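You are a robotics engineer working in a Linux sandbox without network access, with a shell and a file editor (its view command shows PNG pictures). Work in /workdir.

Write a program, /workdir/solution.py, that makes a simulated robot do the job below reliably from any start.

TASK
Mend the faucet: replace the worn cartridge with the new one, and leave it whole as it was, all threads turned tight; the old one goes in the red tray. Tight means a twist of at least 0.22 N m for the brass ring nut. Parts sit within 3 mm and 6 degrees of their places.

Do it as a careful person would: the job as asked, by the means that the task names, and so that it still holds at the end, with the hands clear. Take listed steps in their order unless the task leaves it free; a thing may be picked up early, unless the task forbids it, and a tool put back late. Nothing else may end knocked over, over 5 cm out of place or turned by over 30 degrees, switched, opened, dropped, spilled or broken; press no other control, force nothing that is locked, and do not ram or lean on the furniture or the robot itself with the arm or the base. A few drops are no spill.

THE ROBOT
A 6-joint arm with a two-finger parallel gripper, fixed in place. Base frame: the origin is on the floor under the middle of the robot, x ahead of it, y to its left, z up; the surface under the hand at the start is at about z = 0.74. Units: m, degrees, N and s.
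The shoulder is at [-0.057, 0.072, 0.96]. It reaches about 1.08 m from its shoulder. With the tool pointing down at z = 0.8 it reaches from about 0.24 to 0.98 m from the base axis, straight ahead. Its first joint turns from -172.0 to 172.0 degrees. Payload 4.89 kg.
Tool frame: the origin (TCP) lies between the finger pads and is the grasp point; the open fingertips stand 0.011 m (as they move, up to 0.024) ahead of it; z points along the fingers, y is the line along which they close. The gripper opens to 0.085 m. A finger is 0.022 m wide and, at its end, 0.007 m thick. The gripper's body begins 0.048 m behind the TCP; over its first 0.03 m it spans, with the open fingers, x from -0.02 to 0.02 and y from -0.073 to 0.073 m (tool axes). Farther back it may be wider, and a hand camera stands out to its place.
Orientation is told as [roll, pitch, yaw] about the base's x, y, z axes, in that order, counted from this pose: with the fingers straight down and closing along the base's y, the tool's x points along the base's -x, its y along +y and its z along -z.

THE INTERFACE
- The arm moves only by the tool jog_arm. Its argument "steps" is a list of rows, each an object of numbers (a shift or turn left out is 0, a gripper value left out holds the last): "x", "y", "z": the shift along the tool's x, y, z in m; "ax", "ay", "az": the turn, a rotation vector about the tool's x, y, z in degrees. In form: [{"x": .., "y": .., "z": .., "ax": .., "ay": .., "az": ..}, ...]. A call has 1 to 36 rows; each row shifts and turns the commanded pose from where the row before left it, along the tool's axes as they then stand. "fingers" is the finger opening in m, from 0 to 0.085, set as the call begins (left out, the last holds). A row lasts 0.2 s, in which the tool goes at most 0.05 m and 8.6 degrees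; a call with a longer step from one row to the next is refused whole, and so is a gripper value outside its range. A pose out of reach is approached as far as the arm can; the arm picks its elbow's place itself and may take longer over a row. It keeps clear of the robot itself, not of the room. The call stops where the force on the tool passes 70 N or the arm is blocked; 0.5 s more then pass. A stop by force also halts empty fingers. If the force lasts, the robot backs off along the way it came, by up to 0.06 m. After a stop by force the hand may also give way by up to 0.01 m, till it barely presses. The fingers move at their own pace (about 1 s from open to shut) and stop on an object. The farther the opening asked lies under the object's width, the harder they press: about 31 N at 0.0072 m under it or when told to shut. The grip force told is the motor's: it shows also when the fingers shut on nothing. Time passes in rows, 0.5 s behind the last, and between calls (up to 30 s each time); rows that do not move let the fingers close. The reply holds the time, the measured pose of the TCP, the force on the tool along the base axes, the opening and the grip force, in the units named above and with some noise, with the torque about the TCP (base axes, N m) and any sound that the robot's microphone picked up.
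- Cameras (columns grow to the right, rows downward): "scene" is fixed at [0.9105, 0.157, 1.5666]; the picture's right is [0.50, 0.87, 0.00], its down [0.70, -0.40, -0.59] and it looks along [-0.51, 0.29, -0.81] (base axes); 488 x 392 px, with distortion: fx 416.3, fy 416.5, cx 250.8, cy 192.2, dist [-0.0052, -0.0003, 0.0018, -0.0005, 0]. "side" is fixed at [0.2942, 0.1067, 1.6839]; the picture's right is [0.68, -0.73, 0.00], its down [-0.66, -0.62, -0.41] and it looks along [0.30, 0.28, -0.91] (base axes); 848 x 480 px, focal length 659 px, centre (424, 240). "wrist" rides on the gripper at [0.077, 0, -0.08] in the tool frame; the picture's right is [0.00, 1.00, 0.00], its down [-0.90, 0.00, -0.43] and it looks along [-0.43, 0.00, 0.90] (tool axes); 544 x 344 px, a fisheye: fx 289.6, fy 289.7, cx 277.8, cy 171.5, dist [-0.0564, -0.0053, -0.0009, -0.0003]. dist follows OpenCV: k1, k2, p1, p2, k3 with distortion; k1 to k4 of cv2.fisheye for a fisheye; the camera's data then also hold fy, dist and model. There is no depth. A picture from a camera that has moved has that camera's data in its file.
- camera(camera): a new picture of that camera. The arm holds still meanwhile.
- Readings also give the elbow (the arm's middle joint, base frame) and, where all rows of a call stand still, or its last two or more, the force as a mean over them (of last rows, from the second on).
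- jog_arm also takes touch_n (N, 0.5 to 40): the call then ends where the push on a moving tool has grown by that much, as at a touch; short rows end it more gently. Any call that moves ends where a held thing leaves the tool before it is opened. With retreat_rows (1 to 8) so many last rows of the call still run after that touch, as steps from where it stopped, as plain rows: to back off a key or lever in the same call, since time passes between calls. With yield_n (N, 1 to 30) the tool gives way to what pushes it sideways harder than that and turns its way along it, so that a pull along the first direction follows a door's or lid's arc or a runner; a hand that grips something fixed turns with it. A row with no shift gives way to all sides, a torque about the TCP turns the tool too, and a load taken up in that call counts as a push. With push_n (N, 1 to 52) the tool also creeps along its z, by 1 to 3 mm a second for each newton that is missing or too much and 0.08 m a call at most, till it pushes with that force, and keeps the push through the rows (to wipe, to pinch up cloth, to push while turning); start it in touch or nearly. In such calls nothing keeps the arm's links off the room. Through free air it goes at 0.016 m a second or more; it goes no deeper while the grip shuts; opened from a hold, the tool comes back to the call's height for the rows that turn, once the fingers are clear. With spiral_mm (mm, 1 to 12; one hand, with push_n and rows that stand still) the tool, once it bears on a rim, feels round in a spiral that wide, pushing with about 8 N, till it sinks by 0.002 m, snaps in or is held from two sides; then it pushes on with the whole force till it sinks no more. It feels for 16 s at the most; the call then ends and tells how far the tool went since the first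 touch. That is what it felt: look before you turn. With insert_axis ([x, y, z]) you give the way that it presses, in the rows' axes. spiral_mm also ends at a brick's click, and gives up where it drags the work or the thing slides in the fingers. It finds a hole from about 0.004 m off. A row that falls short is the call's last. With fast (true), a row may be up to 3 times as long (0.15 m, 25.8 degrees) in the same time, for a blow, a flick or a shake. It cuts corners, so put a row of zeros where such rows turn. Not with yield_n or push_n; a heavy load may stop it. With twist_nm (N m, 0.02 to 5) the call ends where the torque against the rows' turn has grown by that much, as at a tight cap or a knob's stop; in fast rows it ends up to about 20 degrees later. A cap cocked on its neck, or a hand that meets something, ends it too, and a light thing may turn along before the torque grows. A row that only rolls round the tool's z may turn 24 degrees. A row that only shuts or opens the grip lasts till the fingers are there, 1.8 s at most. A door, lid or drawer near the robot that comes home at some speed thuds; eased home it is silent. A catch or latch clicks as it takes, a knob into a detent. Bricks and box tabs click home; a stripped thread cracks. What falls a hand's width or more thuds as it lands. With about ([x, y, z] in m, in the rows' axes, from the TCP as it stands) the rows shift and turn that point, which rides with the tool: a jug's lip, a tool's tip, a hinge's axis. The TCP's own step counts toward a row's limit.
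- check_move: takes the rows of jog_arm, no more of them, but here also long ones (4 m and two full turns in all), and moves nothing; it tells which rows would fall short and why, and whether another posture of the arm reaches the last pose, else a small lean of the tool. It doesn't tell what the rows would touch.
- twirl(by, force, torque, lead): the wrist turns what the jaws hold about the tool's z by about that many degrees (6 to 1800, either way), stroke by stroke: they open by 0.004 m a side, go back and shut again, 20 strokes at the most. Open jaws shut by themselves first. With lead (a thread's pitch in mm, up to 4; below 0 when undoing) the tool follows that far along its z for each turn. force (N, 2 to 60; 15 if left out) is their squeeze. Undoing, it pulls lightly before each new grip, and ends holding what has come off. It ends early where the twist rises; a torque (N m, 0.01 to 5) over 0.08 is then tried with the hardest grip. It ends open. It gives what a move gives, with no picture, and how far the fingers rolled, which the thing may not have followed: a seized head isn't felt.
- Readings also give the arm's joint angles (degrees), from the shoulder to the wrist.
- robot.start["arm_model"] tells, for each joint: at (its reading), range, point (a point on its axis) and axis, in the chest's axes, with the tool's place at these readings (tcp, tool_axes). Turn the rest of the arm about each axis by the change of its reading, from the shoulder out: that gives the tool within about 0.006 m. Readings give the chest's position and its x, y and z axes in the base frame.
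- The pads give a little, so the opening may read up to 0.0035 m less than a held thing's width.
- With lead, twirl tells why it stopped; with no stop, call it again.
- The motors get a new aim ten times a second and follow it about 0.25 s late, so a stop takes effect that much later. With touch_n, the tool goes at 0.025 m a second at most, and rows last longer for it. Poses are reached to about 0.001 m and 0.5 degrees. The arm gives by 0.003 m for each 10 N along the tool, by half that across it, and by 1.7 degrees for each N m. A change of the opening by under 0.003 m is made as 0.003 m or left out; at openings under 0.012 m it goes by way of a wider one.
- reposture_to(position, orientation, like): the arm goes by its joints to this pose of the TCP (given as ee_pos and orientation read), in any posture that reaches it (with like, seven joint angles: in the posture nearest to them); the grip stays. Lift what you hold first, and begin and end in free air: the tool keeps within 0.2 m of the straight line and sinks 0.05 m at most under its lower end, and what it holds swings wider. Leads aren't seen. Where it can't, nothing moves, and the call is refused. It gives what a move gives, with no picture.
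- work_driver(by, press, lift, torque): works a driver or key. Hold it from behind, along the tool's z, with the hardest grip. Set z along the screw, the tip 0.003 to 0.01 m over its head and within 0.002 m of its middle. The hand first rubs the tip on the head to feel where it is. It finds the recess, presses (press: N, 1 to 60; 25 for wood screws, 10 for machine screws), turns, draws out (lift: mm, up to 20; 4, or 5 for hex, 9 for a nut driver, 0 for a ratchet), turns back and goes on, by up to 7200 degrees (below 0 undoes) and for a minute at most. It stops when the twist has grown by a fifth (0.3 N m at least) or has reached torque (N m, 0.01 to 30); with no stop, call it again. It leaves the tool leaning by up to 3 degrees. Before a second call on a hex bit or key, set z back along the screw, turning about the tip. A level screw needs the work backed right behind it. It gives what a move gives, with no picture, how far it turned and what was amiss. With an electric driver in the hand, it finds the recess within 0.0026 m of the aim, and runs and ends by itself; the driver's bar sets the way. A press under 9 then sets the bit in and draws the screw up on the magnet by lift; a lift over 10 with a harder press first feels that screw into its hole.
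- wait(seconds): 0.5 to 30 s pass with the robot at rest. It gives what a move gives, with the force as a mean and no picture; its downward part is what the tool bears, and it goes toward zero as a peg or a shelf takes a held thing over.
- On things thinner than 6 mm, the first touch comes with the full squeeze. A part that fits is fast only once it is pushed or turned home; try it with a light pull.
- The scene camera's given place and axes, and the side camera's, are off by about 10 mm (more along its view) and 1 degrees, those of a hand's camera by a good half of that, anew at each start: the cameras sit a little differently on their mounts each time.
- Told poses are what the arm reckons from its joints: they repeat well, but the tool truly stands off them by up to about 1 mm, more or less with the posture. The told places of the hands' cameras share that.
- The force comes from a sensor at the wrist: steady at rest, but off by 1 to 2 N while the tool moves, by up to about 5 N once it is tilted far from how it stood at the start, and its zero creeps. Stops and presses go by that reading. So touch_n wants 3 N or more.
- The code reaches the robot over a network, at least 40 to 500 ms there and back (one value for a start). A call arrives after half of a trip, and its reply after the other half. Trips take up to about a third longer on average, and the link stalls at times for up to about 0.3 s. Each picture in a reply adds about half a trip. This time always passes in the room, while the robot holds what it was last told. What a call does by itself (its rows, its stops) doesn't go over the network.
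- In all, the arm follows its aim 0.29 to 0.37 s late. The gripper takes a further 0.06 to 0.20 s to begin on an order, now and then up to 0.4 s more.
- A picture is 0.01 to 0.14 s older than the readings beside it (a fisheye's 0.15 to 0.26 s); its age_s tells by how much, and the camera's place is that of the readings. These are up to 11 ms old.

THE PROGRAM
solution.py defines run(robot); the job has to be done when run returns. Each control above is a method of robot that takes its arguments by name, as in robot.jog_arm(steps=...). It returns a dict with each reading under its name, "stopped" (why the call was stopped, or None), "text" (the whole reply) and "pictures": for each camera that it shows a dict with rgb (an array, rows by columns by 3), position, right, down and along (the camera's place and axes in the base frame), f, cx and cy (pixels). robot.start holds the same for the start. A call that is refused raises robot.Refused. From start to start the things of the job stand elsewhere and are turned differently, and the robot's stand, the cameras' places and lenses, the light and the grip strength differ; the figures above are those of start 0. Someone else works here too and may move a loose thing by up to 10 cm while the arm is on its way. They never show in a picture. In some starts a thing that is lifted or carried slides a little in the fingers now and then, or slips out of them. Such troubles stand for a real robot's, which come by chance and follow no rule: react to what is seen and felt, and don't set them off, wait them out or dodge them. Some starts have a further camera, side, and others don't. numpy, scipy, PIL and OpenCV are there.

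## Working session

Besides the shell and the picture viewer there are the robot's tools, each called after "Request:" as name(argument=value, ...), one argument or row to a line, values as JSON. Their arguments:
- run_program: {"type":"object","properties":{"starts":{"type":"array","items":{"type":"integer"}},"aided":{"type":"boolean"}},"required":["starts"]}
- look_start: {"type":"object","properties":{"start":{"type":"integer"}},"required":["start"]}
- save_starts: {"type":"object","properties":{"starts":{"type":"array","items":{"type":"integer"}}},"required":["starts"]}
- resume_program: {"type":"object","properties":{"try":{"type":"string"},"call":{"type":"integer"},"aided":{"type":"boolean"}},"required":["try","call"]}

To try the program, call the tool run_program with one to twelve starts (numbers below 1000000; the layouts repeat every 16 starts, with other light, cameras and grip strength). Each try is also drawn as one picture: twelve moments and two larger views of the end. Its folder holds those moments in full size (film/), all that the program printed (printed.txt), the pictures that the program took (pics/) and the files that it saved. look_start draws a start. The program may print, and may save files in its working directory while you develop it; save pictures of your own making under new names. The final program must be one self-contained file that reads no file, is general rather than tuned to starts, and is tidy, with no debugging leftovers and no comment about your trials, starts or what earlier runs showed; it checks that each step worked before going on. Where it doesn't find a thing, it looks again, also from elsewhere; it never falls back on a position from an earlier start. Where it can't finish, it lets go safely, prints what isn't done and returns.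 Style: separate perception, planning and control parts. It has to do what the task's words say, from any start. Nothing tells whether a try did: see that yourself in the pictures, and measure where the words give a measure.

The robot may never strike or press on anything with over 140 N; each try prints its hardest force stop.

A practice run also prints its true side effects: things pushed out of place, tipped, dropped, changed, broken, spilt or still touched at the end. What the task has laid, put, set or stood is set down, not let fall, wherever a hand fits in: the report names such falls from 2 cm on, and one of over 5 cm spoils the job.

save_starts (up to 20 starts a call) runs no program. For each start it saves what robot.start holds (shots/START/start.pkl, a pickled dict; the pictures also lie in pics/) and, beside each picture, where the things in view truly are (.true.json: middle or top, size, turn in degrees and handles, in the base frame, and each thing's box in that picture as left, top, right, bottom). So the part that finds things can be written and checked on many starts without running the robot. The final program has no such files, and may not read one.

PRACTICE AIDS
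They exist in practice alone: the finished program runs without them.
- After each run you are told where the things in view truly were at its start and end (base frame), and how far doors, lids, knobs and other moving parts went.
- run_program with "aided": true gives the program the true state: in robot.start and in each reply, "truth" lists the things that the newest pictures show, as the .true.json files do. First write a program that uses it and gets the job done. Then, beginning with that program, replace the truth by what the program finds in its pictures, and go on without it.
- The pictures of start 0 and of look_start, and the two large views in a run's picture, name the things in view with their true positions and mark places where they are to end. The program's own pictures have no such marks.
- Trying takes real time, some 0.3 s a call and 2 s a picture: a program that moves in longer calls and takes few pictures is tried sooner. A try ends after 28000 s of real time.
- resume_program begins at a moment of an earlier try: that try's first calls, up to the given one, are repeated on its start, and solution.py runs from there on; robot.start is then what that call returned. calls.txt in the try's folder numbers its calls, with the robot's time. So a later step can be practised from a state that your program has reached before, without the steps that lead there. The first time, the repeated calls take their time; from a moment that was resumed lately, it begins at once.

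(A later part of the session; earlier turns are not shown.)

```bash
cd /workdir && cat src/20_camera.py src/30_fit.py
```

```text
# ---------------------------------------------------------------- perception: cameras

EDGE_BINS = 12
EDGE_CONTRAST = 0.03


class View:
    """A picture with its camera.  `mount` corrects the camera's told pose."""

    def __init__(self, picture, mount=np.zeros(6)):
        self.picture = picture
        self.rgb = np.asarray(picture["rgb"])
        self.focal = np.array([picture["f"], picture.get("fy", picture["f"])], float)
        self.centre = np.array([picture["cx"], picture["cy"]], float) - 0.5
        self.fisheye = picture.get("model") == "fisheye"
        self.dist = np.asarray(picture.get("dist", np.zeros(5)), float)
        told = np.array([picture["right"], picture["down"], picture["along"]], float).T
        self.told_axes = Rotation.from_matrix(told).as_matrix()
        self.set_mount(mount)
        self.usable = np.pad(np.ones(np.subtract(self.rgb.shape[:2], 4), bool), 2)
        self.trust = np.ones(self.usable.shape, np.float32)
        self.faucet = None

    def set_mount(self, mount):
        self.position = np.asarray(self.picture["position"], float) + self.told_axes @ mount[:3]
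        self.axes = self.told_axes @ Rotation.from_rotvec(mount[3:]).as_matrix()

    def _radius(self, angle):
        return angle * np.polyval(np.append(self.dist[3::-1], 1.0), angle * angle)

    def project(self, points):
        local = (np.asarray(points) - self.position) @ self.axes
        if self.fisheye:
            side = np.maximum(np.hypot(local[..., 0], local[..., 1]), 1e-9)
            angle = np.minimum(np.arctan2(side, local[..., 2]), 1.4)
            flat = local[..., :2] * (self._radius(angle) / side)[..., None]
        else:
            flat = local[..., :2] / np.maximum(local[..., 2:], 1e-3)
            squared = np.minimum((flat ** 2).sum(-1, keepdims=True), 2.0)
            flat = flat * (1 + self.dist[0] * squared + self.dist[1] * squared ** 2)
        return flat * self.focal + self.centre

    def rays(self, pixels):
        flat = (np.asarray(pixels, float) - self.centre) / self.focal
        if self.fisheye:
            radius = np.maximum(np.linalg.norm(flat, axis=-1, keepdims=True), 1e-9)
            angle = radius
            for _ in range(8):
                angle = angle * radius / self._radius(angle)
            local = np.concatenate([flat / radius * np.sin(angle), np.cos(angle)], -1)
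        else:
            local = unit(np.concatenate([flat, np.ones_like(flat[..., :1])], -1))
        return local @ self.axes.T

    def on_plane(self, pixels, z):
        rays = self.rays(pixels)
        return self.position + rays * (z - self.position[2]) / np.minimum(rays[..., 2:], -1e-3)

    def silhouette(self, points):
        """A mask of the pixels that the hull of these points covers."""
        mask = np.zeros(self.usable.shape, np.uint8)
        return cv2.fillConvexPoly(mask, cv2.convexHull(self.project(points).astype(np.int32)), 1) > 0

    def hide(self, points):
        self.usable &= ~ndimage.binary_dilation(self.silhouette(points), iterations=2)

    def hide_hand(self, hand, gap):
        """Marks as unusable the pixels of the fingers and of the lens's dark rim."""
        rows, columns = np.indices(self.usable.shape)
        self.usable &= np.hypot((columns - self.centre[0]) / self.focal[0], (rows - self.centre[1]) / self.focal[1]) < 0.89
        tip = fingertip(gap) + 0.002
        for side in (-1, 1):
            for inner, outer, back, front, half in ((gap / 2 - 0.001, gap / 2 + 0.010, -0.02, tip, 0.013),
                                                    (gap / 2 - 0.001, gap / 2 + 0.022, -0.04, tip - 0.02, 0.016),
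                                                    (0.0, gap / 2 + 0.05, -0.06, tip - 0.04, 0.021)):
                corners = np.array([(x, side * y, z) for x in (-half, half)
                                    for y in np.linspace(inner, outer, 4) for z in (back, front)])
                self.hide(hand.position + corners @ hand.axes.T)

    def sample(self, image, points, border=0.0):
        """The values of a picture-sized array at a 2-d array of points."""
        pixels = self.project(points).astype(np.float32)
        return cv2.remap(image, pixels[..., 0], pixels[..., 1], cv2.INTER_LINEAR,
                         borderMode=cv2.BORDER_CONSTANT, borderValue=border)

    def sees(self, points):
        return self.sample(self.usable.astype(np.uint8) * 255, points) == 255

    def doubting(self, mask):
        """The same view, in which the edges within the mask count for little."""
        view = copy.copy(self)
        view.__dict__.pop("halved", None)
        view.trust = np.where(mask, 0.3, 1.0).astype(np.float32)
        return view

    @cached_property
    def halved(self):
        """The same view with half as many rows and columns."""
        small = copy.copy(self)
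        for cached in ("_slopes", "broad_edges", "colours"):
            small.__dict__.pop(cached, None)
        size = (self.rgb.shape[1] // 2, self.rgb.shape[0] // 2)
        small.rgb = cv2.resize(self.rgb, size, interpolation=cv2.INTER_AREA)
        small.usable = cv2.resize(self.usable.astype(np.float32), size, interpolation=cv2.INTER_AREA) > 0.9
        small.trust = cv2.resize(self.trust, size, interpolation=cv2.INTER_AREA)
        small.focal, small.centre = self.focal / 2, self.centre / 2 - 0.25
        return small

    @cached_property
    def colours(self):
        """Masks of the colours that matter, judged against the table's wood in the same picture."""
        logs = np.log(cv2.GaussianBlur(self.rgb.astype(np.float32), (0, 0), 0.8) + 6)
        redness, yellowness, light = logs[..., 0] - logs[..., 1], logs[..., 1] - logs[..., 2], logs[..., 1]
        woody = self.usable & (np.abs(redness - 0.25) < 0.22) & (np.abs(yellowness - 0.45) < 0.25) & (light > np.median(light))
        wood = [np.median(channel[woody]) if woody.any() else usual
                for channel, usual in ((redness, 0.22), (yellowness, 0.42), (light, 5.0))]
        redness, yellowness, light = redness - wood[0], yellowness - wood[1], light - wood[2]
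        return {"red": (redness > 0.4) & (yellowness < 0.1),
                "blue": (redness < -0.4) & (yellowness < -0.7),
                "brass": (yellowness > 0.2) & (redness < 0.4),
                "wood": (np.abs(redness) < 0.11) & (np.abs(yellowness) < 0.2) & (light > -1.1)}

    @cached_property
    def _slopes(self):
        """The structure tensor of the colours, relative to the brightness around."""
        smooth = cv2.GaussianBlur(self.rgb.astype(np.float32), (0, 0), 0.8)
        light = 8 * (cv2.GaussianBlur(smooth.mean(-1), (0, 0), 3.0) + 30)[..., None]
        dx, dy = cv2.Sobel(smooth, -1, 1, 0) / light, cv2.Sobel(smooth, -1, 0, 1) / light
        return np.dstack([(dx * dx).sum(-1), (dx * dy).sum(-1), (dy * dy).sum(-1)])

    @staticmethod
    def _across(tensor, normals):
        x, y = normals[..., 0], normals[..., 1]
        across = np.maximum(tensor[..., 0] * x * x + 2 * tensor[..., 1] * x * y + tensor[..., 2] * y * y, 0)
        return np.maximum(np.sqrt(across) - 1.5 * np.sqrt(np.maximum(tensor[..., 0] + tensor[..., 2] - across, 0)), 0)

    def edge_across(self, pixels, normals):
        """The strength of edges with these normals at a 2-d array of pixels."""
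        pixels = pixels.astype(np.float32)
        return self._across(cv2.remap(self._slopes, pixels[..., 0], pixels[..., 1], cv2.INTER_LINEAR), normals)

    @cached_property
    def broad_edges(self):
        """One map for each direction of how near and how clear such an edge is."""
        maps = []
        for angle in np.arange(EDGE_BINS) * 180 / EDGE_BINS:
            edge = self._across(self._slopes, heading(angle)).astype(np.float32)
            maps.append(cv2.GaussianBlur(cv2.dilate(edge / (edge + EDGE_CONTRAST), np.ones((3, 3))), (0, 0), 1.0))
        return np.array(maps)


class Grid:
    """Square cells on the table: rows run along y, columns along x."""

    def __init__(self, middle, half_x, half_y, cell):
        self.cell = cell
        self.origin = np.array([middle[0] - half_x, middle[1] - half_y])
        self.shape = (int(2 * half_y / cell) + 1, int(2 * half_x / cell) + 1)

    def point(self, column, row, z):
        x, y = self.origin[0] + self.cell * np.asarray(column), self.origin[1] + self.cell * np.asarray(row)
        return np.stack(np.broadcast_arrays(x, y, z), -1)

    def points(self, z):
        rows, columns = np.indices(self.shape)
        return self.point(columns, rows, z)

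    def index(self, points):
        """Column and row, not rounded."""
        return (np.asarray(points)[..., :2] - self.origin) / self.cell

    def read(self, values, points):
        column, row = np.moveaxis(self.index(points), -1, 0)
        return ndimage.map_coordinates(values, [np.atleast_1d(row), np.atleast_1d(column)], order=1)


def grain_map(view, grid, z):
    """The table's fine texture from above, without shading, and where it is seen."""
    points = grid.points(z)
    grey = np.log(view.sample(view.rgb.astype(np.float32), points).mean(-1) + 8)
    seen = view.sees(points) & (np.linalg.norm(points - view.position, axis=-1) < 1.6 * (view.position[2] - z))
    grain = cv2.GaussianBlur(grey, (0, 0), 1.0) - cv2.GaussianBlur(grey, (0, 0), 4.0)
    return np.tanh(grain / 0.03) * seen, ndimage.binary_erosion(seen, iterations=6)


def agreement(views, grid, z):
    """How alike the views show the grain of each cell: near 1 where a surface lies at this height."""
    grain, seen = (np.array(maps, np.float32) for maps in zip(*[grain_map(view, grid, z) for view in views]))
    total, squares = (grain * seen).sum(0), (grain ** 2 * seen).sum(0)
    shared, whole = (cv2.GaussianBlur(values, (0, 0), 6) for values in (total ** 2 - squares, squares * (seen.sum(0) - 1)))
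    return shared / np.maximum(whole, 1e-6)


def grain_matches(first, second, grid, z, search):
    """Pairs of table points at which two grain maps look alike, and how sharply."""
    (a, a_seen), (b, b_seen) = first, second
    half, found = 18, []
    both = ndimage.minimum_filter(a_seen & b_seen, 2 * half + 1)
    edge = half + search
    for row in range(edge, grid.shape[0] - edge, half):
        for column in range(edge, grid.shape[1] - edge, half):
            if not both[row, column]:
                continue
            patch = a[row - half:row + half + 1, column - half:column + half + 1]
            window = b[row - edge:row + edge + 1, column - edge:column + edge + 1]
            score = cv2.matchTemplate(window, patch, cv2.TM_CCOEFF_NORMED)
            _, best, _, (u, v) = cv2.minMaxLoc(score)
            if best < 0.5 or not (0 < u < 2 * search and 0 < v < 2 * search):
                continue
            s = score[v - 1:v + 2, u - 1:u + 2].astype(float)
            cross = (s[0, 2] + s[2, 0] - s[0, 0] - s[2, 2]) / 4
            curve = np.array([[2 * s[1, 1] - s[1, 0] - s[1, 2], cross], [cross, 2 * s[1, 1] - s[0, 1] - s[2, 1]]])
            if np.linalg.eigvalsh(curve)[0] < 0.003:
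                continue
            step = np.clip(np.linalg.solve(curve, [(s[1, 2] - s[1, 0]) / 2, (s[2, 1] - s[0, 1]) / 2]), -1, 1)
            found.append((grid.point(column, row, z),
                          grid.point(column + u - search + step[0], row + v - search + step[1], z),
                          np.linalg.cholesky(curve / np.trace(curve)).T))
    return [np.array(part) for part in zip(*found)]


def calibrate(views, middle):
    """The hand camera's mount and the table's height that make the views of the table agree.

    Also returns the number of table patches that then agree to within half a millimetre.
    """
    grid = Grid(middle, 0.30, 0.22, 0.001)
    prior = np.array([0, 0, 0, 0, 0, 0, TABLE_GUESS])
    spread = np.array([0.006, 0.006, 0.006, 0.012, 0.012, 0.012, 0.005])
    estimate, agreeing = prior, 0
    for search, tolerance in ((28, 0.003), (8, 0.0008), (3, 0.0003)):
        maps = [grain_map(view, grid, estimate[6]) for view in views]
        pairs = []
        for i, j in zip(*np.triu_indices(len(views), 1)):
            found = grain_matches(maps[i], maps[j], grid, estimate[6], search)
            if found:
                pairs.append((views[i], views[j], views[i].project(found[0]), views[j].project(found[1]), found[2]))
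        if not pairs:
            break

        def misfit(guess):
            for view in views:
                view.set_mount(guess[:6])
            gaps = [np.einsum("nij,nj->ni", weight, (a.on_plane(in_a, guess[6]) - b.on_plane(in_b, guess[6]))[:, :2])
                    for a, b, in_a, in_b, weight in pairs]
            return np.append(np.concatenate(gaps) / tolerance, (guess - prior) / spread)

        estimate = least_squares(misfit, estimate, loss="cauchy", x_scale=spread, max_nfev=25).x
        agreeing = int((np.hypot(*misfit(estimate)[:-7].reshape(-1, 2).T) * tolerance < 0.0005).sum())
    return estimate[:6], float(estimate[6]), agreeing


# ---------------------------------------------------------------- perception: outlines

def drawn_outline(view, shape, pose):
    """The outline's points in the room, their pixels, and its normals in the picture."""
    points, tangents = shape.outline(pose.local(view.position))
    points = pose.place(points)
    if view.faucet is not None:
        start = view.faucet.local(points)
        path = start[:, None] + unit(view.faucet.local(view.position) - start)[:, None] * np.arange(0.003, 0.15, 0.008)[:, None]
        free = ~BODY.inside(path).any(1)
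        points, tangents = points[free], tangents[free]
    pixels = view.project(points)
    along = unit(view.project(points + 0.0005 * tangents @ pose.axes.T) - pixels)
    return points, pixels, along[:, ::-1] * (1, -1)


def sweep(shape, pose, shifts, views):
    """A rough outline score of the shape for each of these small shifts from its pose."""
    total, count = np.zeros(len(shifts)), np.zeros(len(shifts))
    for view in views:
        _, pixels, normals = drawn_outline(view, shape, pose)
        pixels, normals = pixels[::2], normals[::2]
        middle = pose.place(shape.middle)
        spots = np.round(pixels + (view.project(middle + shifts) - view.project(middle))[:, None]).astype(int)
        column, row = np.clip(spots[..., 0], 0, view.rgb.shape[1] - 1), np.clip(spots[..., 1], 0, view.rgb.shape[0] - 1)
        bins = np.round(np.arctan2(normals[:, 1], normals[:, 0]) / np.pi * EDGE_BINS).astype(int) % EDGE_BINS
        usable = view.usable[row, column]
        total += (view.broad_edges[bins, row, column] * view.trust[row, column] * usable).sum(1)
        count += 0.2 * len(pixels) + 0.8 * usable.sum(1) + 3
    return total / np.maximum(count, 1)


def nearest_edges(view, shape, pose, reach):
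    """For each usable outline point: the point, the picture's edge near it, its normal, offset and strength."""
    points, pixels, normals = drawn_outline(view, shape, pose)
    usable = view.sees(points[None])[0] if len(points) else []
    points, pixels, normals = points[usable], pixels[usable], normals[usable]
    if not len(points):
        return points, pixels, normals, np.zeros(0), np.zeros(0)
    offsets = np.arange(-reach - 0.5, reach + 0.75, 0.5)
    edge = view.edge_across(pixels[:, None] + offsets[:, None] * normals[:, None], normals[:, None])
    before, here, after = edge[:, :-2], edge[:, 1:-1], edge[:, 2:]
    strength = here / (here + EDGE_CONTRAST) * ((here >= before) & (here > after))
    pick = np.arange(len(points)), (strength * np.exp(-0.5 * (offsets[1:-1] / reach) ** 2)).argmax(1)
    offset = offsets[1:-1][pick[1]] + 0.25 * np.clip(
        (after - before)[pick] / np.maximum((2 * here - before - after)[pick], 1e-9), -1, 1)
    return points, pixels + offset[:, None] * normals, normals, offset, strength[pick] * view.sample(view.trust, points[None])[0]


def outline_score(shape, pose, views, counted=None):
    """How well the pictures bear out the outline, or those of its points that `counted` picks."""
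    found = [nearest_edges(view, shape, pose, 2.0) for view in views]
    points, offset, strength = (np.concatenate([f[k] for f in found]) for k in (0, 3, 4))
    support = strength * np.exp(-0.5 * offset ** 2)
    if counted:
        support = support[counted(pose.local(points))]
    return float(support.sum() / max(len(support), 50))


def fit_outline(shape, start, views, spread, frame=np.eye(3), reaches=(5, 4, 3, 2, 2)):
    """The pose near `start` that fits the pictures best.

    `spread` tells how far it may be off: along (mm) and about (degrees) the axes of `frame`.
    """
    pivot = start.place(shape.middle)
    basis = np.kron(np.eye(2), frame) * np.append(np.array(spread[:3]) / 1000, np.radians(spread[3:]))
    amounts = np.zeros(6)
    for reach in reaches:
        pose = start.moved(basis @ amounts, pivot)
        slopes, misses, weights = [], [], []
        for view in views:
            points, edges, normals, offset, strength = nearest_edges(view, shape, pose, reach)
            shifted = [points + step[:3] + np.cross(step[3:], points - pivot) for step in 0.01 * basis.T]
            slopes.append(((view.project(shifted) - view.project(points)) * normals).sum(-1).T / 0.01)
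            misses.append(offset)
            weights.append(strength ** 2)
        slopes, misses, weights = np.concatenate(slopes), np.concatenate(misses), np.concatenate(weights)
        step = np.zeros(6)
        for _ in range(4):
            trust = 0.5 * weights / (1 + ((misses - slopes @ step) / (0.35 * reach)) ** 2)
            step = np.linalg.solve((slopes.T * trust) @ slopes + np.eye(6), (slopes.T * trust) @ misses - amounts)
        amounts += step
    pose = start.moved(basis @ amounts, pivot)
    pose.score = outline_score(shape, pose, views)
    return pose
```

```bash
cd /workdir && cat src/40_find.py
```

```text
# ---------------------------------------------------------------- perception: finding things

WELL_SEEN, CLEARLY_SEEN = 0.25, 0.32
STANDING, LYING, LEANING = (5, 5, 0.3, 0.2, 0.2, 5), (5, 5, 2, 6, 6, 5), (4, 4, 4, 8, 8, 8)


def colour_share(shape, pose, views, colour):
    """How much of the shape's silhouette has this colour."""
    masks = [view.silhouette(pose.place(shape.points[::5])) & view.usable for view in views]
    return sum(view.colours[colour][mask].sum() for view, mask in zip(views, masks)) / max(np.sum(masks), 50)


def is_bare(view, points):
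    """Whether the picture shows nothing but wood within these points of the table."""
    patch = view.silhouette(points) & view.usable
    return (patch & ~view.colours["wood"]).sum() <= 0.12 * patch.sum()


def colour_blobs(view, colour, least_area, grid, z):
    """The middles of the patches of a colour that are no mere lines, largest first."""
    mask = view.sample((view.colours[colour] & view.usable).astype(np.uint8), grid.points(z)) > 0
    labels, count = ndimage.label(ndimage.binary_opening(mask, iterations=max(1, round(0.008 / grid.cell))))
    areas = ndimage.sum(mask, labels, np.arange(1, count + 1)) * grid.cell ** 2
    return [grid.point(*ndimage.center_of_mass(labels == k + 1)[::-1], z) for k in np.argsort(-areas) if areas[k] > least_area]


def rough_poses(shape, guesses, views, half, step, keep):
    """The best few poses within `half` along x and y of any of the guesses."""
    line = np.arange(-half, half + step / 2, step)
    shifts = np.array([(x, y, 0.0) for x in line for y in line])
    hits = []
    for guess in guesses:
        scores = sweep(shape, guess, shifts, views)
        hits.append(Pose(guess.position + shifts[scores.argmax()], guess.axes, scores.max()))
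    kept = []
    for hit in sorted(hits, key=lambda pose: -pose.score):
        if len(kept) < keep and all(np.abs(hit.place(shape.points[::50]) - other.place(shape.points[::50])).max() > 0.012
                                    for other in kept):
            kept.append(hit)
    return kept


def settle(shape, rough, views, spread):
    """Fits a rough pose, first to the halved pictures and then to the whole ones."""
    pose = fit_outline(shape, rough, [view.halved for view in views], spread, reaches=(4, 3, 2))
    return fit_outline(shape, pose, views, spread, reaches=(3, 2, 2))


def best(poses):
    return max(poses, key=lambda pose: pose.score, default=None)


def tiles(middle, radius, pitch):
    """Points `pitch` apart that cover a disc."""
    line = pitch * np.arange(-np.ceil(radius / pitch - 0.5), np.ceil(radius / pitch - 0.5) + 1)
    return [middle + (x, y, 0.0) for x in line for y in line if np.hypot(x, y) <= radius + pitch / 2]


def likely_places(views):
    """Where the fixed cameras suggest the work lies: between the red tray and the blue cartridge."""
    grid, places = Grid((0.5, 0.0), 0.6, 1.0, 0.004), []
    for view in views:
        for tray in colour_blobs(view, "red", 0.005, grid, TABLE_GUESS + 0.015):
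            blue = [spot for spot in colour_blobs(view, "blue", 0.0005, grid, TABLE_GUESS + 0.03) if apart(spot, tray) < 0.55]
            places.append(at_height(np.mean([tray] + blue[:1], 0), TABLE_GUESS))
    return places


def find_faucet(views, middle, radius):
    """The whole faucet on its board, somewhere around `middle` on the table."""
    small = [view.halved.halved for view in views]
    guesses = [Pose(spot, turn("z", yaw)) for spot in tiles(middle, radius, 0.12) for yaw in range(0, 360, 8)]
    roughs = [fit_outline(WHOLE, rough, small, (8, 8, 3, 0.3, 0.3, 5), reaches=(3, 2))
              for rough in rough_poses(WHOLE, guesses, small, 0.06, 0.006, 10)]
    return best(settle(WHOLE, rough, views, (5, 5, 3, 0.3, 0.3, 3)) for rough in roughs)


def find_tray(views, table):
    """The red tray, or None."""
    fits = []
    for view in views:
        for spot in colour_blobs(view, "red", 0.003, table.grid, table.z + 0.014)[:1]:
            guesses = [Pose(at_height(spot, table.z), turn("z", yaw)) for yaw in range(0, 180, 6)]
            fits += [settle(TRAY, rough, views, STANDING)
                     for rough in rough_poses(TRAY, guesses, [v.halved for v in views], 0.036, 0.004, 3)]
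    return best(pose for pose in fits if pose.score * colour_share(TRAY, pose, views, "red") > 0.15)


def turn_cartridge(pose, views):
    """A standing cartridge's pose, with the yaw that its square stem and its lug show."""
    def turned(start, yaw):
        return Pose(start.position, turn("z", yaw) @ start.axes)

    def on_lug(points):
        return (points[:, 1] < -0.0173) & (np.abs(points[:, 0]) < 0.0035)

    pose = best(fit_outline(CARTRIDGE, turned(pose, yaw), views, STANDING, reaches=(3, 2, 2)) for yaw in range(0, 90, 11))
    quarters = [fit_outline(CARTRIDGE, turned(pose, yaw), views, STANDING, reaches=(2, 2, 2)) for yaw in range(0, 360, 90)]
    return max(quarters, key=lambda quarter: outline_score(CARTRIDGE, quarter, views, on_lug))


class Table:
    """What the first views show of the table: its free top, what else stands on it, and the open floor beyond its edge."""

    def __init__(self, views, faucet):
        self.z = faucet.position[2]
        self.grid = Grid(faucet.position, 0.42, 0.32, 0.004)
        self.cells = self.grid.points(self.z)
        seen = np.array([view.sees(self.cells) for view in views])
        wood = np.array([view.sample(view.colours["wood"].astype(np.uint8), self.cells) > 0 for view in views]) & seen
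        self.wood = ndimage.binary_opening((wood.sum(0) >= 2) & (wood.sum(0) > 0.4 * seen.sum(0)), iterations=2)
        fine, floor = Grid(faucet.position, 0.42, 0.32, 0.001), Grid(faucet.position, 1.3, 1.2, 0.005)
        self.level = fine.read(agreement(views, fine, self.z), self.cells) > 0.3
        on_floor = agreement(views, floor, 0.0)
        past = np.array([floor.read(on_floor, view.on_plane(view.project(self.cells), 0.0)) > 0.6 for view in views]) & seen
        self.beyond = ndimage.binary_dilation(ndimage.binary_opening(past.any(0), iterations=3), iterations=3)
        self.from_edge = ndimage.distance_transform_edt(~self.beyond) * self.grid.cell
        self.faucet = faucet
        self.top = self.room = self.unknown = None

    def map_out(self, known):
        """Parts the free top from what stands around it; `known` are the points of the things of the job."""
        covered = cKDTree(known[:, :2]).query(self.cells[..., :2])[0] < 0.025

        def around_faucet(mask):
            labels, _ = ndimage.label(ndimage.binary_closing(mask | covered, iterations=2))
            column, row = self.grid.index(self.faucet.position).astype(int)
            return ndimage.binary_fill_holes(labels == labels[row, column])

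        bare = around_faucet(self.wood)
        self.top = bare & around_faucet(self.level)
        self.room = ndimage.distance_transform_edt(self.top) * self.grid.cell
        taken = ~(bare | self.beyond)
        heights = np.minimum(2.5 * ndimage.distance_transform_edt(taken) * self.grid.cell, 0.28)
        self.unknown = (self.cells + heights[..., None] * UP)[::2, ::2][taken[::2, ::2]]


class Scene:
    """Where everything is believed to be."""

    def __init__(self, table, faucet, tray, parts):
        self.table, self.faucet, self.tray, self.parts = table, faucet, tray, parts
        self.clutter = []
        for part in parts:
            if part.seated:
                part.pose = self.seat(part)

    def seat(self, part):
        return Pose(self.faucet.position + part.seat * UP, self.faucet.axes)

    def things(self, without=None):
        """Points on the things of the job."""
        return np.concatenate([self.faucet.place(BODY.points), self.tray.place(TRAY.points), *self.clutter] +
                              [part.pose.place(part.shape.points[::2]) for part in self.parts if part.pose and part is not without])

    def obstacles(self, without=None):
        return np.concatenate([self.things(without), self.table.unknown])

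    def in_tray(self, point):
        return bool((np.abs(self.tray.local(point)[:2]) < TRAY.high[:2] - 0.005).all())

    def floor(self, point):
        """The height of what a thing at this place would rest on."""
        if BOARD[0].inside(at_height(self.faucet.local(point), 0.008)):
            return self.table.z + BOARD_TOP
        return self.table.z + TRAY_FLOOR * self.in_tray(point)

    def explained(self, view, part):
        """A mask of the pixels whose edges things other than this part account for."""
        pixels = np.dstack(np.indices(view.usable.shape)[::-1])
        mask = (self.table.grid.read(self.table.room, view.on_plane(pixels, self.table.z)) < 0.012).astype(np.uint8)
        for shape, pose in ((BODY, self.faucet), (TRAY, self.tray)):
            for pixel, normal in zip(*drawn_outline(view, shape, pose)[1:]):
                ends = np.round(pixel + np.outer((-4, 4), normal[::-1] * (1, -1))).astype(int)
                cv2.line(mask, ends[0].tolist(), ends[1].tolist(), 1, 6)
        shiny = [self.faucet.place(solid.edges()[:, 0]) for solid in (*SPOUT, TRUNK)]
        for points in shiny + [other.pose.place(other.shape.points) for other in self.parts if other.pose and other is not part]:
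            mask |= view.silhouette(points)
        return mask

    def on_faucet(self, point):
        return apart(point, self.faucet.position) < 0.015 and point[2] > self.table.z + 0.06

    def rating(self, part, pose, views):
        """The pose's score: less if it is hardly in view, of the wrong colour or not upright; 0 where the part cannot be."""
        middle, points = pose.place(part.shape.middle), pose.place(part.shape.points)
        others = [other.middle for other in self.parts if other is not part and other.pose and not other.seated]
        resting = self.table.z - 0.006 < points[:, 2].min() < self.floor(middle) + 0.006
        in_the_way = BODY.inside(self.faucet.local(points + 0.003 * UP)).mean() > 0.05
        if any(apart(middle, other) < 0.025 for other in others) or not self.table.grid.read(self.table.room, middle) > 0:
            return 0.0
        if not self.on_faucet(middle) and (in_the_way or not resting):
            return 0.0
        doubts = (np.mean([view.sees(points[None]) for view in views]) / 0.7,
                  (1 - colour_share(part.shape, pose, views, "red")) / 0.7,
                  colour_share(part.shape, pose, views, part.colour) / 0.2 if part.colour else 1.0,
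                  0.9 if pose.tilt > ASKEW else 1.0)
        return pose.score * np.prod(np.minimum(doubts, 1.0))


def resting_poses(shape, rest, spot):
    """The poses of a shape that rests in this way with its middle over the spot."""
    roll, pitch, yaws = rest
    axes = turn("xy", (roll, pitch))
    offset = -at_height(axes @ shape.middle, (shape.points @ axes[2]).min())
    return [Pose(spot + turn("z", yaw) @ offset, turn("z", yaw) @ axes) for yaw in yaws]


def poses_on_table(part, scene, views, middle, radius):
    """Fits of the part, in each way that it can rest, on the table or the board within `radius` of `middle`."""
    small, pitch = [view.halved for view in views], min(0.08, 2 * radius)
    for z in (scene.table.z, scene.table.z + BOARD_TOP):
        spots = [spot for spot in tiles(at_height(middle, z), radius, pitch)
                 if any(abs(scene.floor(near) - z) < 0.006 for near in tiles(spot, pitch / 2, pitch / 2))
                 and scene.table.grid.read(scene.table.room, np.array(tiles(spot, pitch / 2, pitch / 2))).any()]
        for rest in part.rests:
            guesses = [pose for spot in spots for pose in resting_poses(part.shape, rest, spot)]
            for rough in rough_poses(part.shape, guesses, small, pitch / 2, 0.0025, 4):
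                yield settle(part.shape, rough, views, LYING if rough.tilt > ASKEW else STANDING)


def poses_on_faucet(part, scene, views):
    """Fits of the part in its seat and on the rims above it."""
    for rise in (0.0, part.slack + 0.003, part.rim):
        guesses = resting_poses(part.shape, part.rests[0], scene.seat(part).position + rise * UP)
        for rough in rough_poses(part.shape, guesses, [view.halved for view in views], 0.003, 0.003, 2):
            yield settle(part.shape, rough, views, (2, 2, 3, 2, 2, 5))


def find_part(part, scene, views, middle, radius):
    """The likeliest pose of the part, standing or fallen, on the faucet or within `radius` of `middle`; or None."""
    doubting = [view.doubting(scene.explained(view, part)) for view in views]
    searches = [(doubting, poses_on_table(part, scene, doubting, middle, radius))]
    if apart(middle, scene.faucet.position) < radius + 0.05:
        searches.append((views, poses_on_faucet(part, scene, views)))
    supports, found = cKDTree(scene.obstacles(without=part)), []
    for used, fits in searches:
        rated = sorted((replace(pose, score=scene.rating(part, pose, used)) for pose in fits), key=lambda pose: -pose.score)
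        found += rated[:1]
        for rested in rated[:3]:
            leaning = settle(part.shape, settle(part.shape, rested, used, LEANING), used, LEANING)
            if supports.query(leaning.place(part.shape.points))[0].min() < 0.005:
                found.append(replace(leaning, score=scene.rating(part, leaning, used) - 0.07))
    return best(pose for pose in found if pose.score > 0)
```

```bash
cd /workdir && cat src/50_plan.py src/60_arm.py
```

```text
# ---------------------------------------------------------------- planning

BASE = np.array([0.06, 0.0, 0.96])             # where the arm's first two axes cross
ARM_LENGTH, WRIST_RADIUS, WRIST_RANGE = 0.812, 0.06, 165
TOOL_LINK, WRIST_LINK, SIDE_LINK = 0.242, 0.1, 0.134
CAMERA_PLACE, CAMERA_SIGHT = np.array([0.077, 0.0, -0.08]), np.array([-0.43, 0.0, 0.903])
LEAST_PITCH, MOST_PITCH = -30, 66              # beyond these, the camera or the wrist would meet the table
MARGIN = 0.018


def easy_yaw(point):
    """The hand's yaw above this point with the wrist in the middle of its range."""
    return bearing(point - BASE) - np.degrees(np.arcsin(min(SIDE_LINK / apart(point, BASE), 1.0)))


def wound(yaw, point):
    """The winding of this yaw that is nearest to the middle of the wrist's range above the point."""
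    return easy_yaw(point) + wrap(yaw - easy_yaw(point))


def wrist_joints(hand):
    """The places of the wrist's three joints, from the hand to the forearm."""
    middle = hand.position - TOOL_LINK * hand.axes[:, 2]
    side = heading(easy_yaw(middle) + 90)
    before = middle - WRIST_LINK * unit(np.cross(hand.axes[:, 2], side))
    return np.array([middle, before, before - SIDE_LINK * side])


def within_length(hand):
    return np.linalg.norm(wrist_joints(hand)[2] - BASE) < ARM_LENGTH


def reachable(hand):
    joints = wrist_joints(hand)
    return (within_length(hand) and joints[:, 2].min() > TABLE_GUESS + WRIST_RADIUS + 0.015
            and abs(hand.yaw - easy_yaw(joints[0])) < WRIST_RANGE - 0.3 * abs(hand.pitch))


def drawn_in(hand):
    """The same pose, brought as much nearer to the robot as the arm's length asks."""
    while not within_length(hand) and apart(hand.position, BASE) > 0.4:
        hand = replace(hand, position=hand.position - 0.004 * heading(bearing(hand.position - BASE)))
    return hand


def sunk(hand, least):
    """The same pose, as much lower as the arm's length asks, but not under `least`."""
    while not within_length(hand) and hand.position[2] - 0.004 > least:
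        hand = hand.raised(-0.004)
    return hand


def aimed_at(target, distance, yaw, pitch=0.0):
    """The hand's pose that has the target in the middle of its picture."""
    axes = Hand(target, yaw, pitch).axes
    return Hand(target - axes @ (CAMERA_PLACE + distance * CAMERA_SIGHT), yaw, pitch)


def hand_boxes(gap):
    """The hand as boxes in the tool's frame: from and to in x, the same in y, and the front in z."""
    boxes = [(-0.045, 0.045, -0.045, 0.045, -0.075), (-0.02, 0.02, -0.073, 0.073, -0.045), (0.03, 0.11, -0.04, 0.04, -0.055)]
    for half, thickness, front in ((0.011, 0.008, 0.024), (0.016, 0.022, -0.012)):
        boxes += [(-half, half, gap / 2, gap / 2 + thickness, front), (-half, half, -gap / 2 - thickness, -gap / 2, front)]
    return np.array(boxes)


def travel_boxes(gap, load=None):
    """The hand's boxes, with one more for the load or for the space between the fingers."""
    low, high = ((-0.011, -gap / 2), (0.011, gap / 2, 0.024)) if load is None else (load.min(0), load.max(0))
    return np.vstack([hand_boxes(gap), (low[0], high[0], low[1], high[1], high[2])])


def lowest(hand, boxes):
    """The height of the boxes' lowest corner."""
    x, y, z = hand.axes[2]
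    return hand.position[2] + ((x * boxes[:, :2]).min(1) + (y * boxes[:, 2:4]).min(1) + z * boxes[:, 4]).min()


def clearance(hand, boxes, obstacles):
    """The least signed distance from the obstacles to the wrist and to the boxes, each drawn out back to the wrist."""
    x, y, z = ((obstacles - hand.position) @ hand.axes).T[:, None]
    x_from, x_to, y_from, y_to, front = boxes.T[..., None]
    gaps = np.array([np.maximum(x_from - x, x - x_to), np.maximum(y_from - y, y - y_to), np.maximum(z - front, -TOOL_LINK - z)])
    to_boxes = np.linalg.norm(np.maximum(gaps, 0), axis=0) + np.minimum(gaps.max(0), 0)
    to_wrist = np.linalg.norm(obstacles - wrist_joints(hand)[:, None], axis=-1) - WRIST_RADIUS
    return float(min(to_boxes.min(), to_wrist.min()))


def safe_height(start, goal, boxes, scene, obstacles):
    """The lowest height at which the hand passes from above `start` to above `goal`.

    It stays clear of everything known, and of any part that may have been put in its way.
    """
    z = scene.table.z + CARTRIDGE.high[2] + MARGIN - min(lowest(hand.at(0), boxes) for hand in (start, goal))
    count = int(apart(start.position, goal.position) / 0.015 + (abs(goal.yaw - start.yaw) + abs(goal.pitch - start.pitch)) / 8)
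    for share in np.linspace(1, 0, count + 1):
        while z < scene.table.z + 0.34 and clearance(start.towards(goal, share).at(z), boxes, obstacles) < MARGIN:
            z += 0.004
    return z


def route(start, goal, boxes, scene, obstacles):
    """The stops of a way up, across with the fingers down, and down to the goal."""
    corners = [start, replace(start, pitch=0.0), replace(goal, pitch=0.0), goal]
    z = max(safe_height(a, b, boxes, scene, obstacles) for a, b in zip(corners, corners[1:]))
    raised = [corner.at(max(corner.position[2], z)) for corner in corners]
    across = [hand for hand in (raised[1].towards(raised[2], share) for share in np.linspace(0, 1, 21)) if within_length(hand)]
    ends = [sunk(high, min(corner.position[2], z - 0.04)) for high, corner in zip(raised, corners)]
    return [*ends[:2], *across[:1], *across[-1:], *ends[2:], sunk(goal, z - 0.04)]


def top_grips(part, final_yaw, scene):
    """Grips from above on a standing part that can then be turned to `final_yaw`, each with its cost."""
    place, faucet = part.pose.place(part.hold * UP), scene.faucet.position
    for grip in part.grips:
        hand = Hand(place, wound(part.pose.yaw + grip, place))
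        end = 0.0 if final_yaw is None or part.round else wrap(final_yaw + grip - easy_yaw(faucet))
        aslant = abs(wrap(grip, 180)) if part.shape is LEVER else 0.0
        if abs(end) < WRIST_RANGE - 10:
            yield hand, abs(hand.yaw - easy_yaw(place)) + abs(end) + 2 * aslant


def tipping_yaw(part, pose):
    """The yaw of a hand that can tip the fallen part up about the line along which the fingers close."""
    return pose.yaw + 90 if part.shape is LEVER and pose.tilt > 150 else bearing(-pose.axes[:, 2])


def tipping_pitch(part, grasp):
    """The hand's pitch that brings the held part nearest to upright; 0 if this grasp does not lend itself to it."""
    x, _, z = grasp.axes[:, 2]
    pitch = wrap(np.degrees(np.arctan2(x, -z)) - 60) + 60
    handle_swings = part.shape is LEVER and abs(grasp.axes[1, 0]) < 0.975 and pitch > FALLEN
    return min(pitch, MOST_PITCH) if pitch > 10 and not handle_swings else 0.0


def pinches(part, scene):
    """Grips across the axis of a fallen part, each with its cost: mostly the tilt that is left after tipping it."""
    place = part.pose.place(part.pinch * UP)
    floor = max(part.pose.place(part.shape.points)[:, 2].min(), scene.floor(place))
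    for yaw in tipping_yaw(part, part.pose) + np.arange(0, 360, 15):
        for pitch in (LEAST_PITCH, LEAST_PITCH / 2, 0.0) if abs(heading(yaw + 90) @ part.pose.axes[:, 2]) < 0.2 else ():
            hand = Hand(place, wound(yaw, place), pitch)
            hand.position = place - 0.012 * hand.axes[:, 2]
            hand = hand.raised(max(0.0, floor + 0.002 - lowest(hand, hand_boxes(part.girth))))
            grasp = hand.grasp_of(part.pose)
            tipped = replace(hand, pitch=tipping_pitch(part, grasp))
            left = tipped.carries(grasp).tilt
            if tipped.pitch or not pitch or left < FALLEN:
                yield hand, 10 * left + abs(hand.yaw - easy_yaw(place))


def choose_grip(part, scene, final_yaw=None):
    """The hand's pose and opening for taking the part."""
    obstacles, choices = scene.obstacles(without=part), []
    for hand, cost in pinches(part, scene) if part.pose.tilt > FALLEN else top_grips(part, final_yaw, scene):
        for spare in (0.02, 0.01) if reachable(hand) else ():
            room = min(clearance(hand, hand_boxes(part.span + spare), obstacles), 0.01)
            choices.append((room * (spare / 0.02) ** 0.5 - 5e-6 * cost, hand, part.span + spare))
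    if not choices:
        raise Mishap(f"the {part.name} is out of reach")
    return max(choices, key=lambda choice: choice[0])[1:]


def parking_turns(part, grasp, yaw, easy):
    """Ways to turn the hand for setting the part down, each with the pinch that has to follow if it will not yet stand."""
    origin, pitch = np.zeros(3), tipping_pitch(part, grasp)
    left = Hand(origin, 0.0, pitch).carries(grasp)
    if not pitch and left.tilt <= FALLEN:
        return [[Hand(origin, yaw)], [Hand(origin, easy)]]
    offset = 0.0 if pitch else tipping_yaw(part, left)
    return [[Hand(origin, easy + wrap(aside - offset), pitch), Hand(origin, easy + aside, LEAST_PITCH)][:1 + (left.tilt > FALLEN)]
            for aside in (-90, -70, -110, -50, -30, -10, 90, 70)]


def parking_place(part, grasp, yaw, scene):
    """The hand's pose for setting the held part down on free table: near the faucet, far from the edge, clear of all."""
    obstacles, faucet = scene.obstacles(without=part), scene.faucet.position
    from_above, boxes, spots = cKDTree(obstacles[:, :2]), hand_boxes(part.span + 0.02), np.array(tiles(faucet, 0.32, 0.01))
    costs = np.linalg.norm(spots - faucet, axis=1) + np.maximum(0.22 - scene.table.grid.read(scene.table.from_edge, spots), 0)
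    choices = []
    for rank, hands in enumerate(parking_turns(part, grasp, yaw, easy_yaw(faucet))):
        points = hands[0].carries(grasp).place(part.shape.points)
        rise = -min(points[:, 2].min(), lowest(hands[0], boxes) + 0.002)
        spread = spots[:, None] + points[::10]
        spaces = np.minimum(scene.table.grid.read(scene.table.room, spread) - 0.02, from_above.query(spread[..., :2])[0]).min(1)
        choices += [(cost + 0.03 * rank + 10 * max(0.04 - space, 0), spot + rise * UP, hands)
                    for spot, cost, space in zip(spots, costs, spaces) if space > 0.012]
    for _, position, hands in sorted(choices, key=lambda choice: choice[0]):
        hands = [replace(hand, position=position) for hand in hands]
        if all(reachable(hand) and clearance(hand, boxes, obstacles) > 0.01 for hand in hands):
            return hands[0]
    raise Trouble(f"there is no room to put the {part.name} down")

# ---------------------------------------------------------------- control

STILL = {"x": 0.0}
GIVE = 0.0003


class Arm:
    """Moves the hand, and knows what it holds."""

    def __init__(self, robot):
        self.robot, self.reading = robot, robot.start
        self.width = None

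    @property
    def hand(self):
        roll, pitch, yaw = self.reading["orientation"]
        winding = self.reading["joint angles"][0] - self.reading["joint angles"][-1]
        return Hand(np.array(self.reading["ee_pos"], float), winding + wrap(yaw - winding), pitch, roll)

    @property
    def gap(self):
        return self.reading["finger_gap"]

    @property
    def lift(self):
        """The upward force on the tool."""
        return self.reading.get("mean force", self.reading["ft_force"])[2]

    def told(self, words):
        return words in self.reading["text"]

    def grips(self, width):
        return abs(self.gap - width) < 0.004 and self.reading["grip_force"] > 10

    def jog(self, rows, **options):
        """Runs the rows; tells whether they ran to their end."""
        self.reading = self.robot.jog_arm(steps=rows, **options)
        if self.width and (self.told("left the tool") or not self.grips(self.width)):
            self.width = None
            raise Mishap("a part slipped out of the fingers")
        return not self.reading["stopped"]

    def move(self, goal, pace=0.04, **options):
        """Goes straight to the goal by `pace` a row; tells whether it got there."""
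        start, goal = self.hand, drawn_in(goal)
        turning = abs(goal.yaw - start.yaw) + abs(goal.pitch - start.pitch) + abs(goal.roll - start.roll)
        count = int(max(np.linalg.norm(goal.position - start.position) / pace, turning / 8)) + 1
        way, rows = [start.towards(goal, k / count) for k in range(count + 1)], []
        for a, b in zip(way, way[1:]):
            step = np.append((b.position - a.position) @ a.axes, Rotation.from_matrix(a.axes.T @ b.axes).as_rotvec(degrees=True))
            rows.append(dict(zip(("x", "y", "z", "ax", "ay", "az"), step.tolist())))
        rows.append(STILL)
        return all(self.jog(rows[k:k + 36], **options) for k in range(0, len(rows), 36))

    def align(self, goal):
        """Takes out what is left of the error after a move."""
        for _ in range(3):
            if apart(self.hand.position, goal.position) > 0.0003 or abs(self.hand.yaw - goal.yaw) > 0.7:
                self.move(goal)

    def lower(self, goal, pace=0.002):
        """Goes down to the goal or to the first touch; tells whether it touched."""
        return not self.move(goal, pace, touch_n=4)

    def open(self, gap):
        self.width = None
        self.jog([STILL], fingers=min(gap, OPEN))

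    def close(self, width):
        self.jog([STILL, STILL], fingers=0.0)
        if not self.grips(width):
            raise Mishap("the fingers did not close on the part")
        self.width = width

    def push(self, force, **options):
        """Presses along the tool, then eases off."""
        self.jog([STILL] * 4, push_n=force, **options)
        report = self.reading["text"]
        self.jog([{"z": -GIVE * max(self.lift - 1, 0)}, STILL])
        return report

    def feel_home(self, seat, rim, slack, yaws):
        """Lowers the held part into its seat, trying these small turns; tells whether it went in."""
        for yaw in yaws:
            aim = replace(seat, yaw=seat.yaw + yaw)
            above = aim.raised(rim + 0.011)
            self.move(above, 0.01)
            self.align(above)
            self.lower(aim.raised(-0.003))
            for _ in range(2):
                before = self.hand.position[2]
                if before - seat.position[2] > 0.0025:
                    self.push(10, spiral_mm=4)
                if before - self.hand.position[2] < 0.002:
                    break
                self.lower(self.hand.at(seat.position[2] - 0.003))
            if self.hand.position[2] - seat.position[2] < slack:
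                return True
            self.move(self.hand.at(above.position[2]), 0.005)
        return False

    def twirl(self, degrees, **options):
        """Turns a nut on its thread."""
        self.width = None
        self.reading = self.robot.twirl(by=degrees, lead=float(np.copysign(1.5, degrees)), force=25, **options)

    def resists_twist(self, torque):
        """Whether the gripped nut bears this twist without turning on."""
        start = self.hand
        stopped = not self.jog([{"az": 0.4}] * 30, twist_nm=torque)
        firm = stopped and start.yaw - self.hand.yaw < 8
        self.open(self.gap + 0.02)
        return firm

    def resists_pull(self, unloaded, force):
        """Whether the gripped part stays put under a light pull."""
        start, firm = self.hand, False
        for _ in range(10):
            self.jog([{"z": -0.0004}, STILL, STILL, STILL])
            firm = unloaded - self.lift > force
            if firm or self.told("pop"):
                break
        self.lower(self.hand.at(start.position[2]))
        return firm
```

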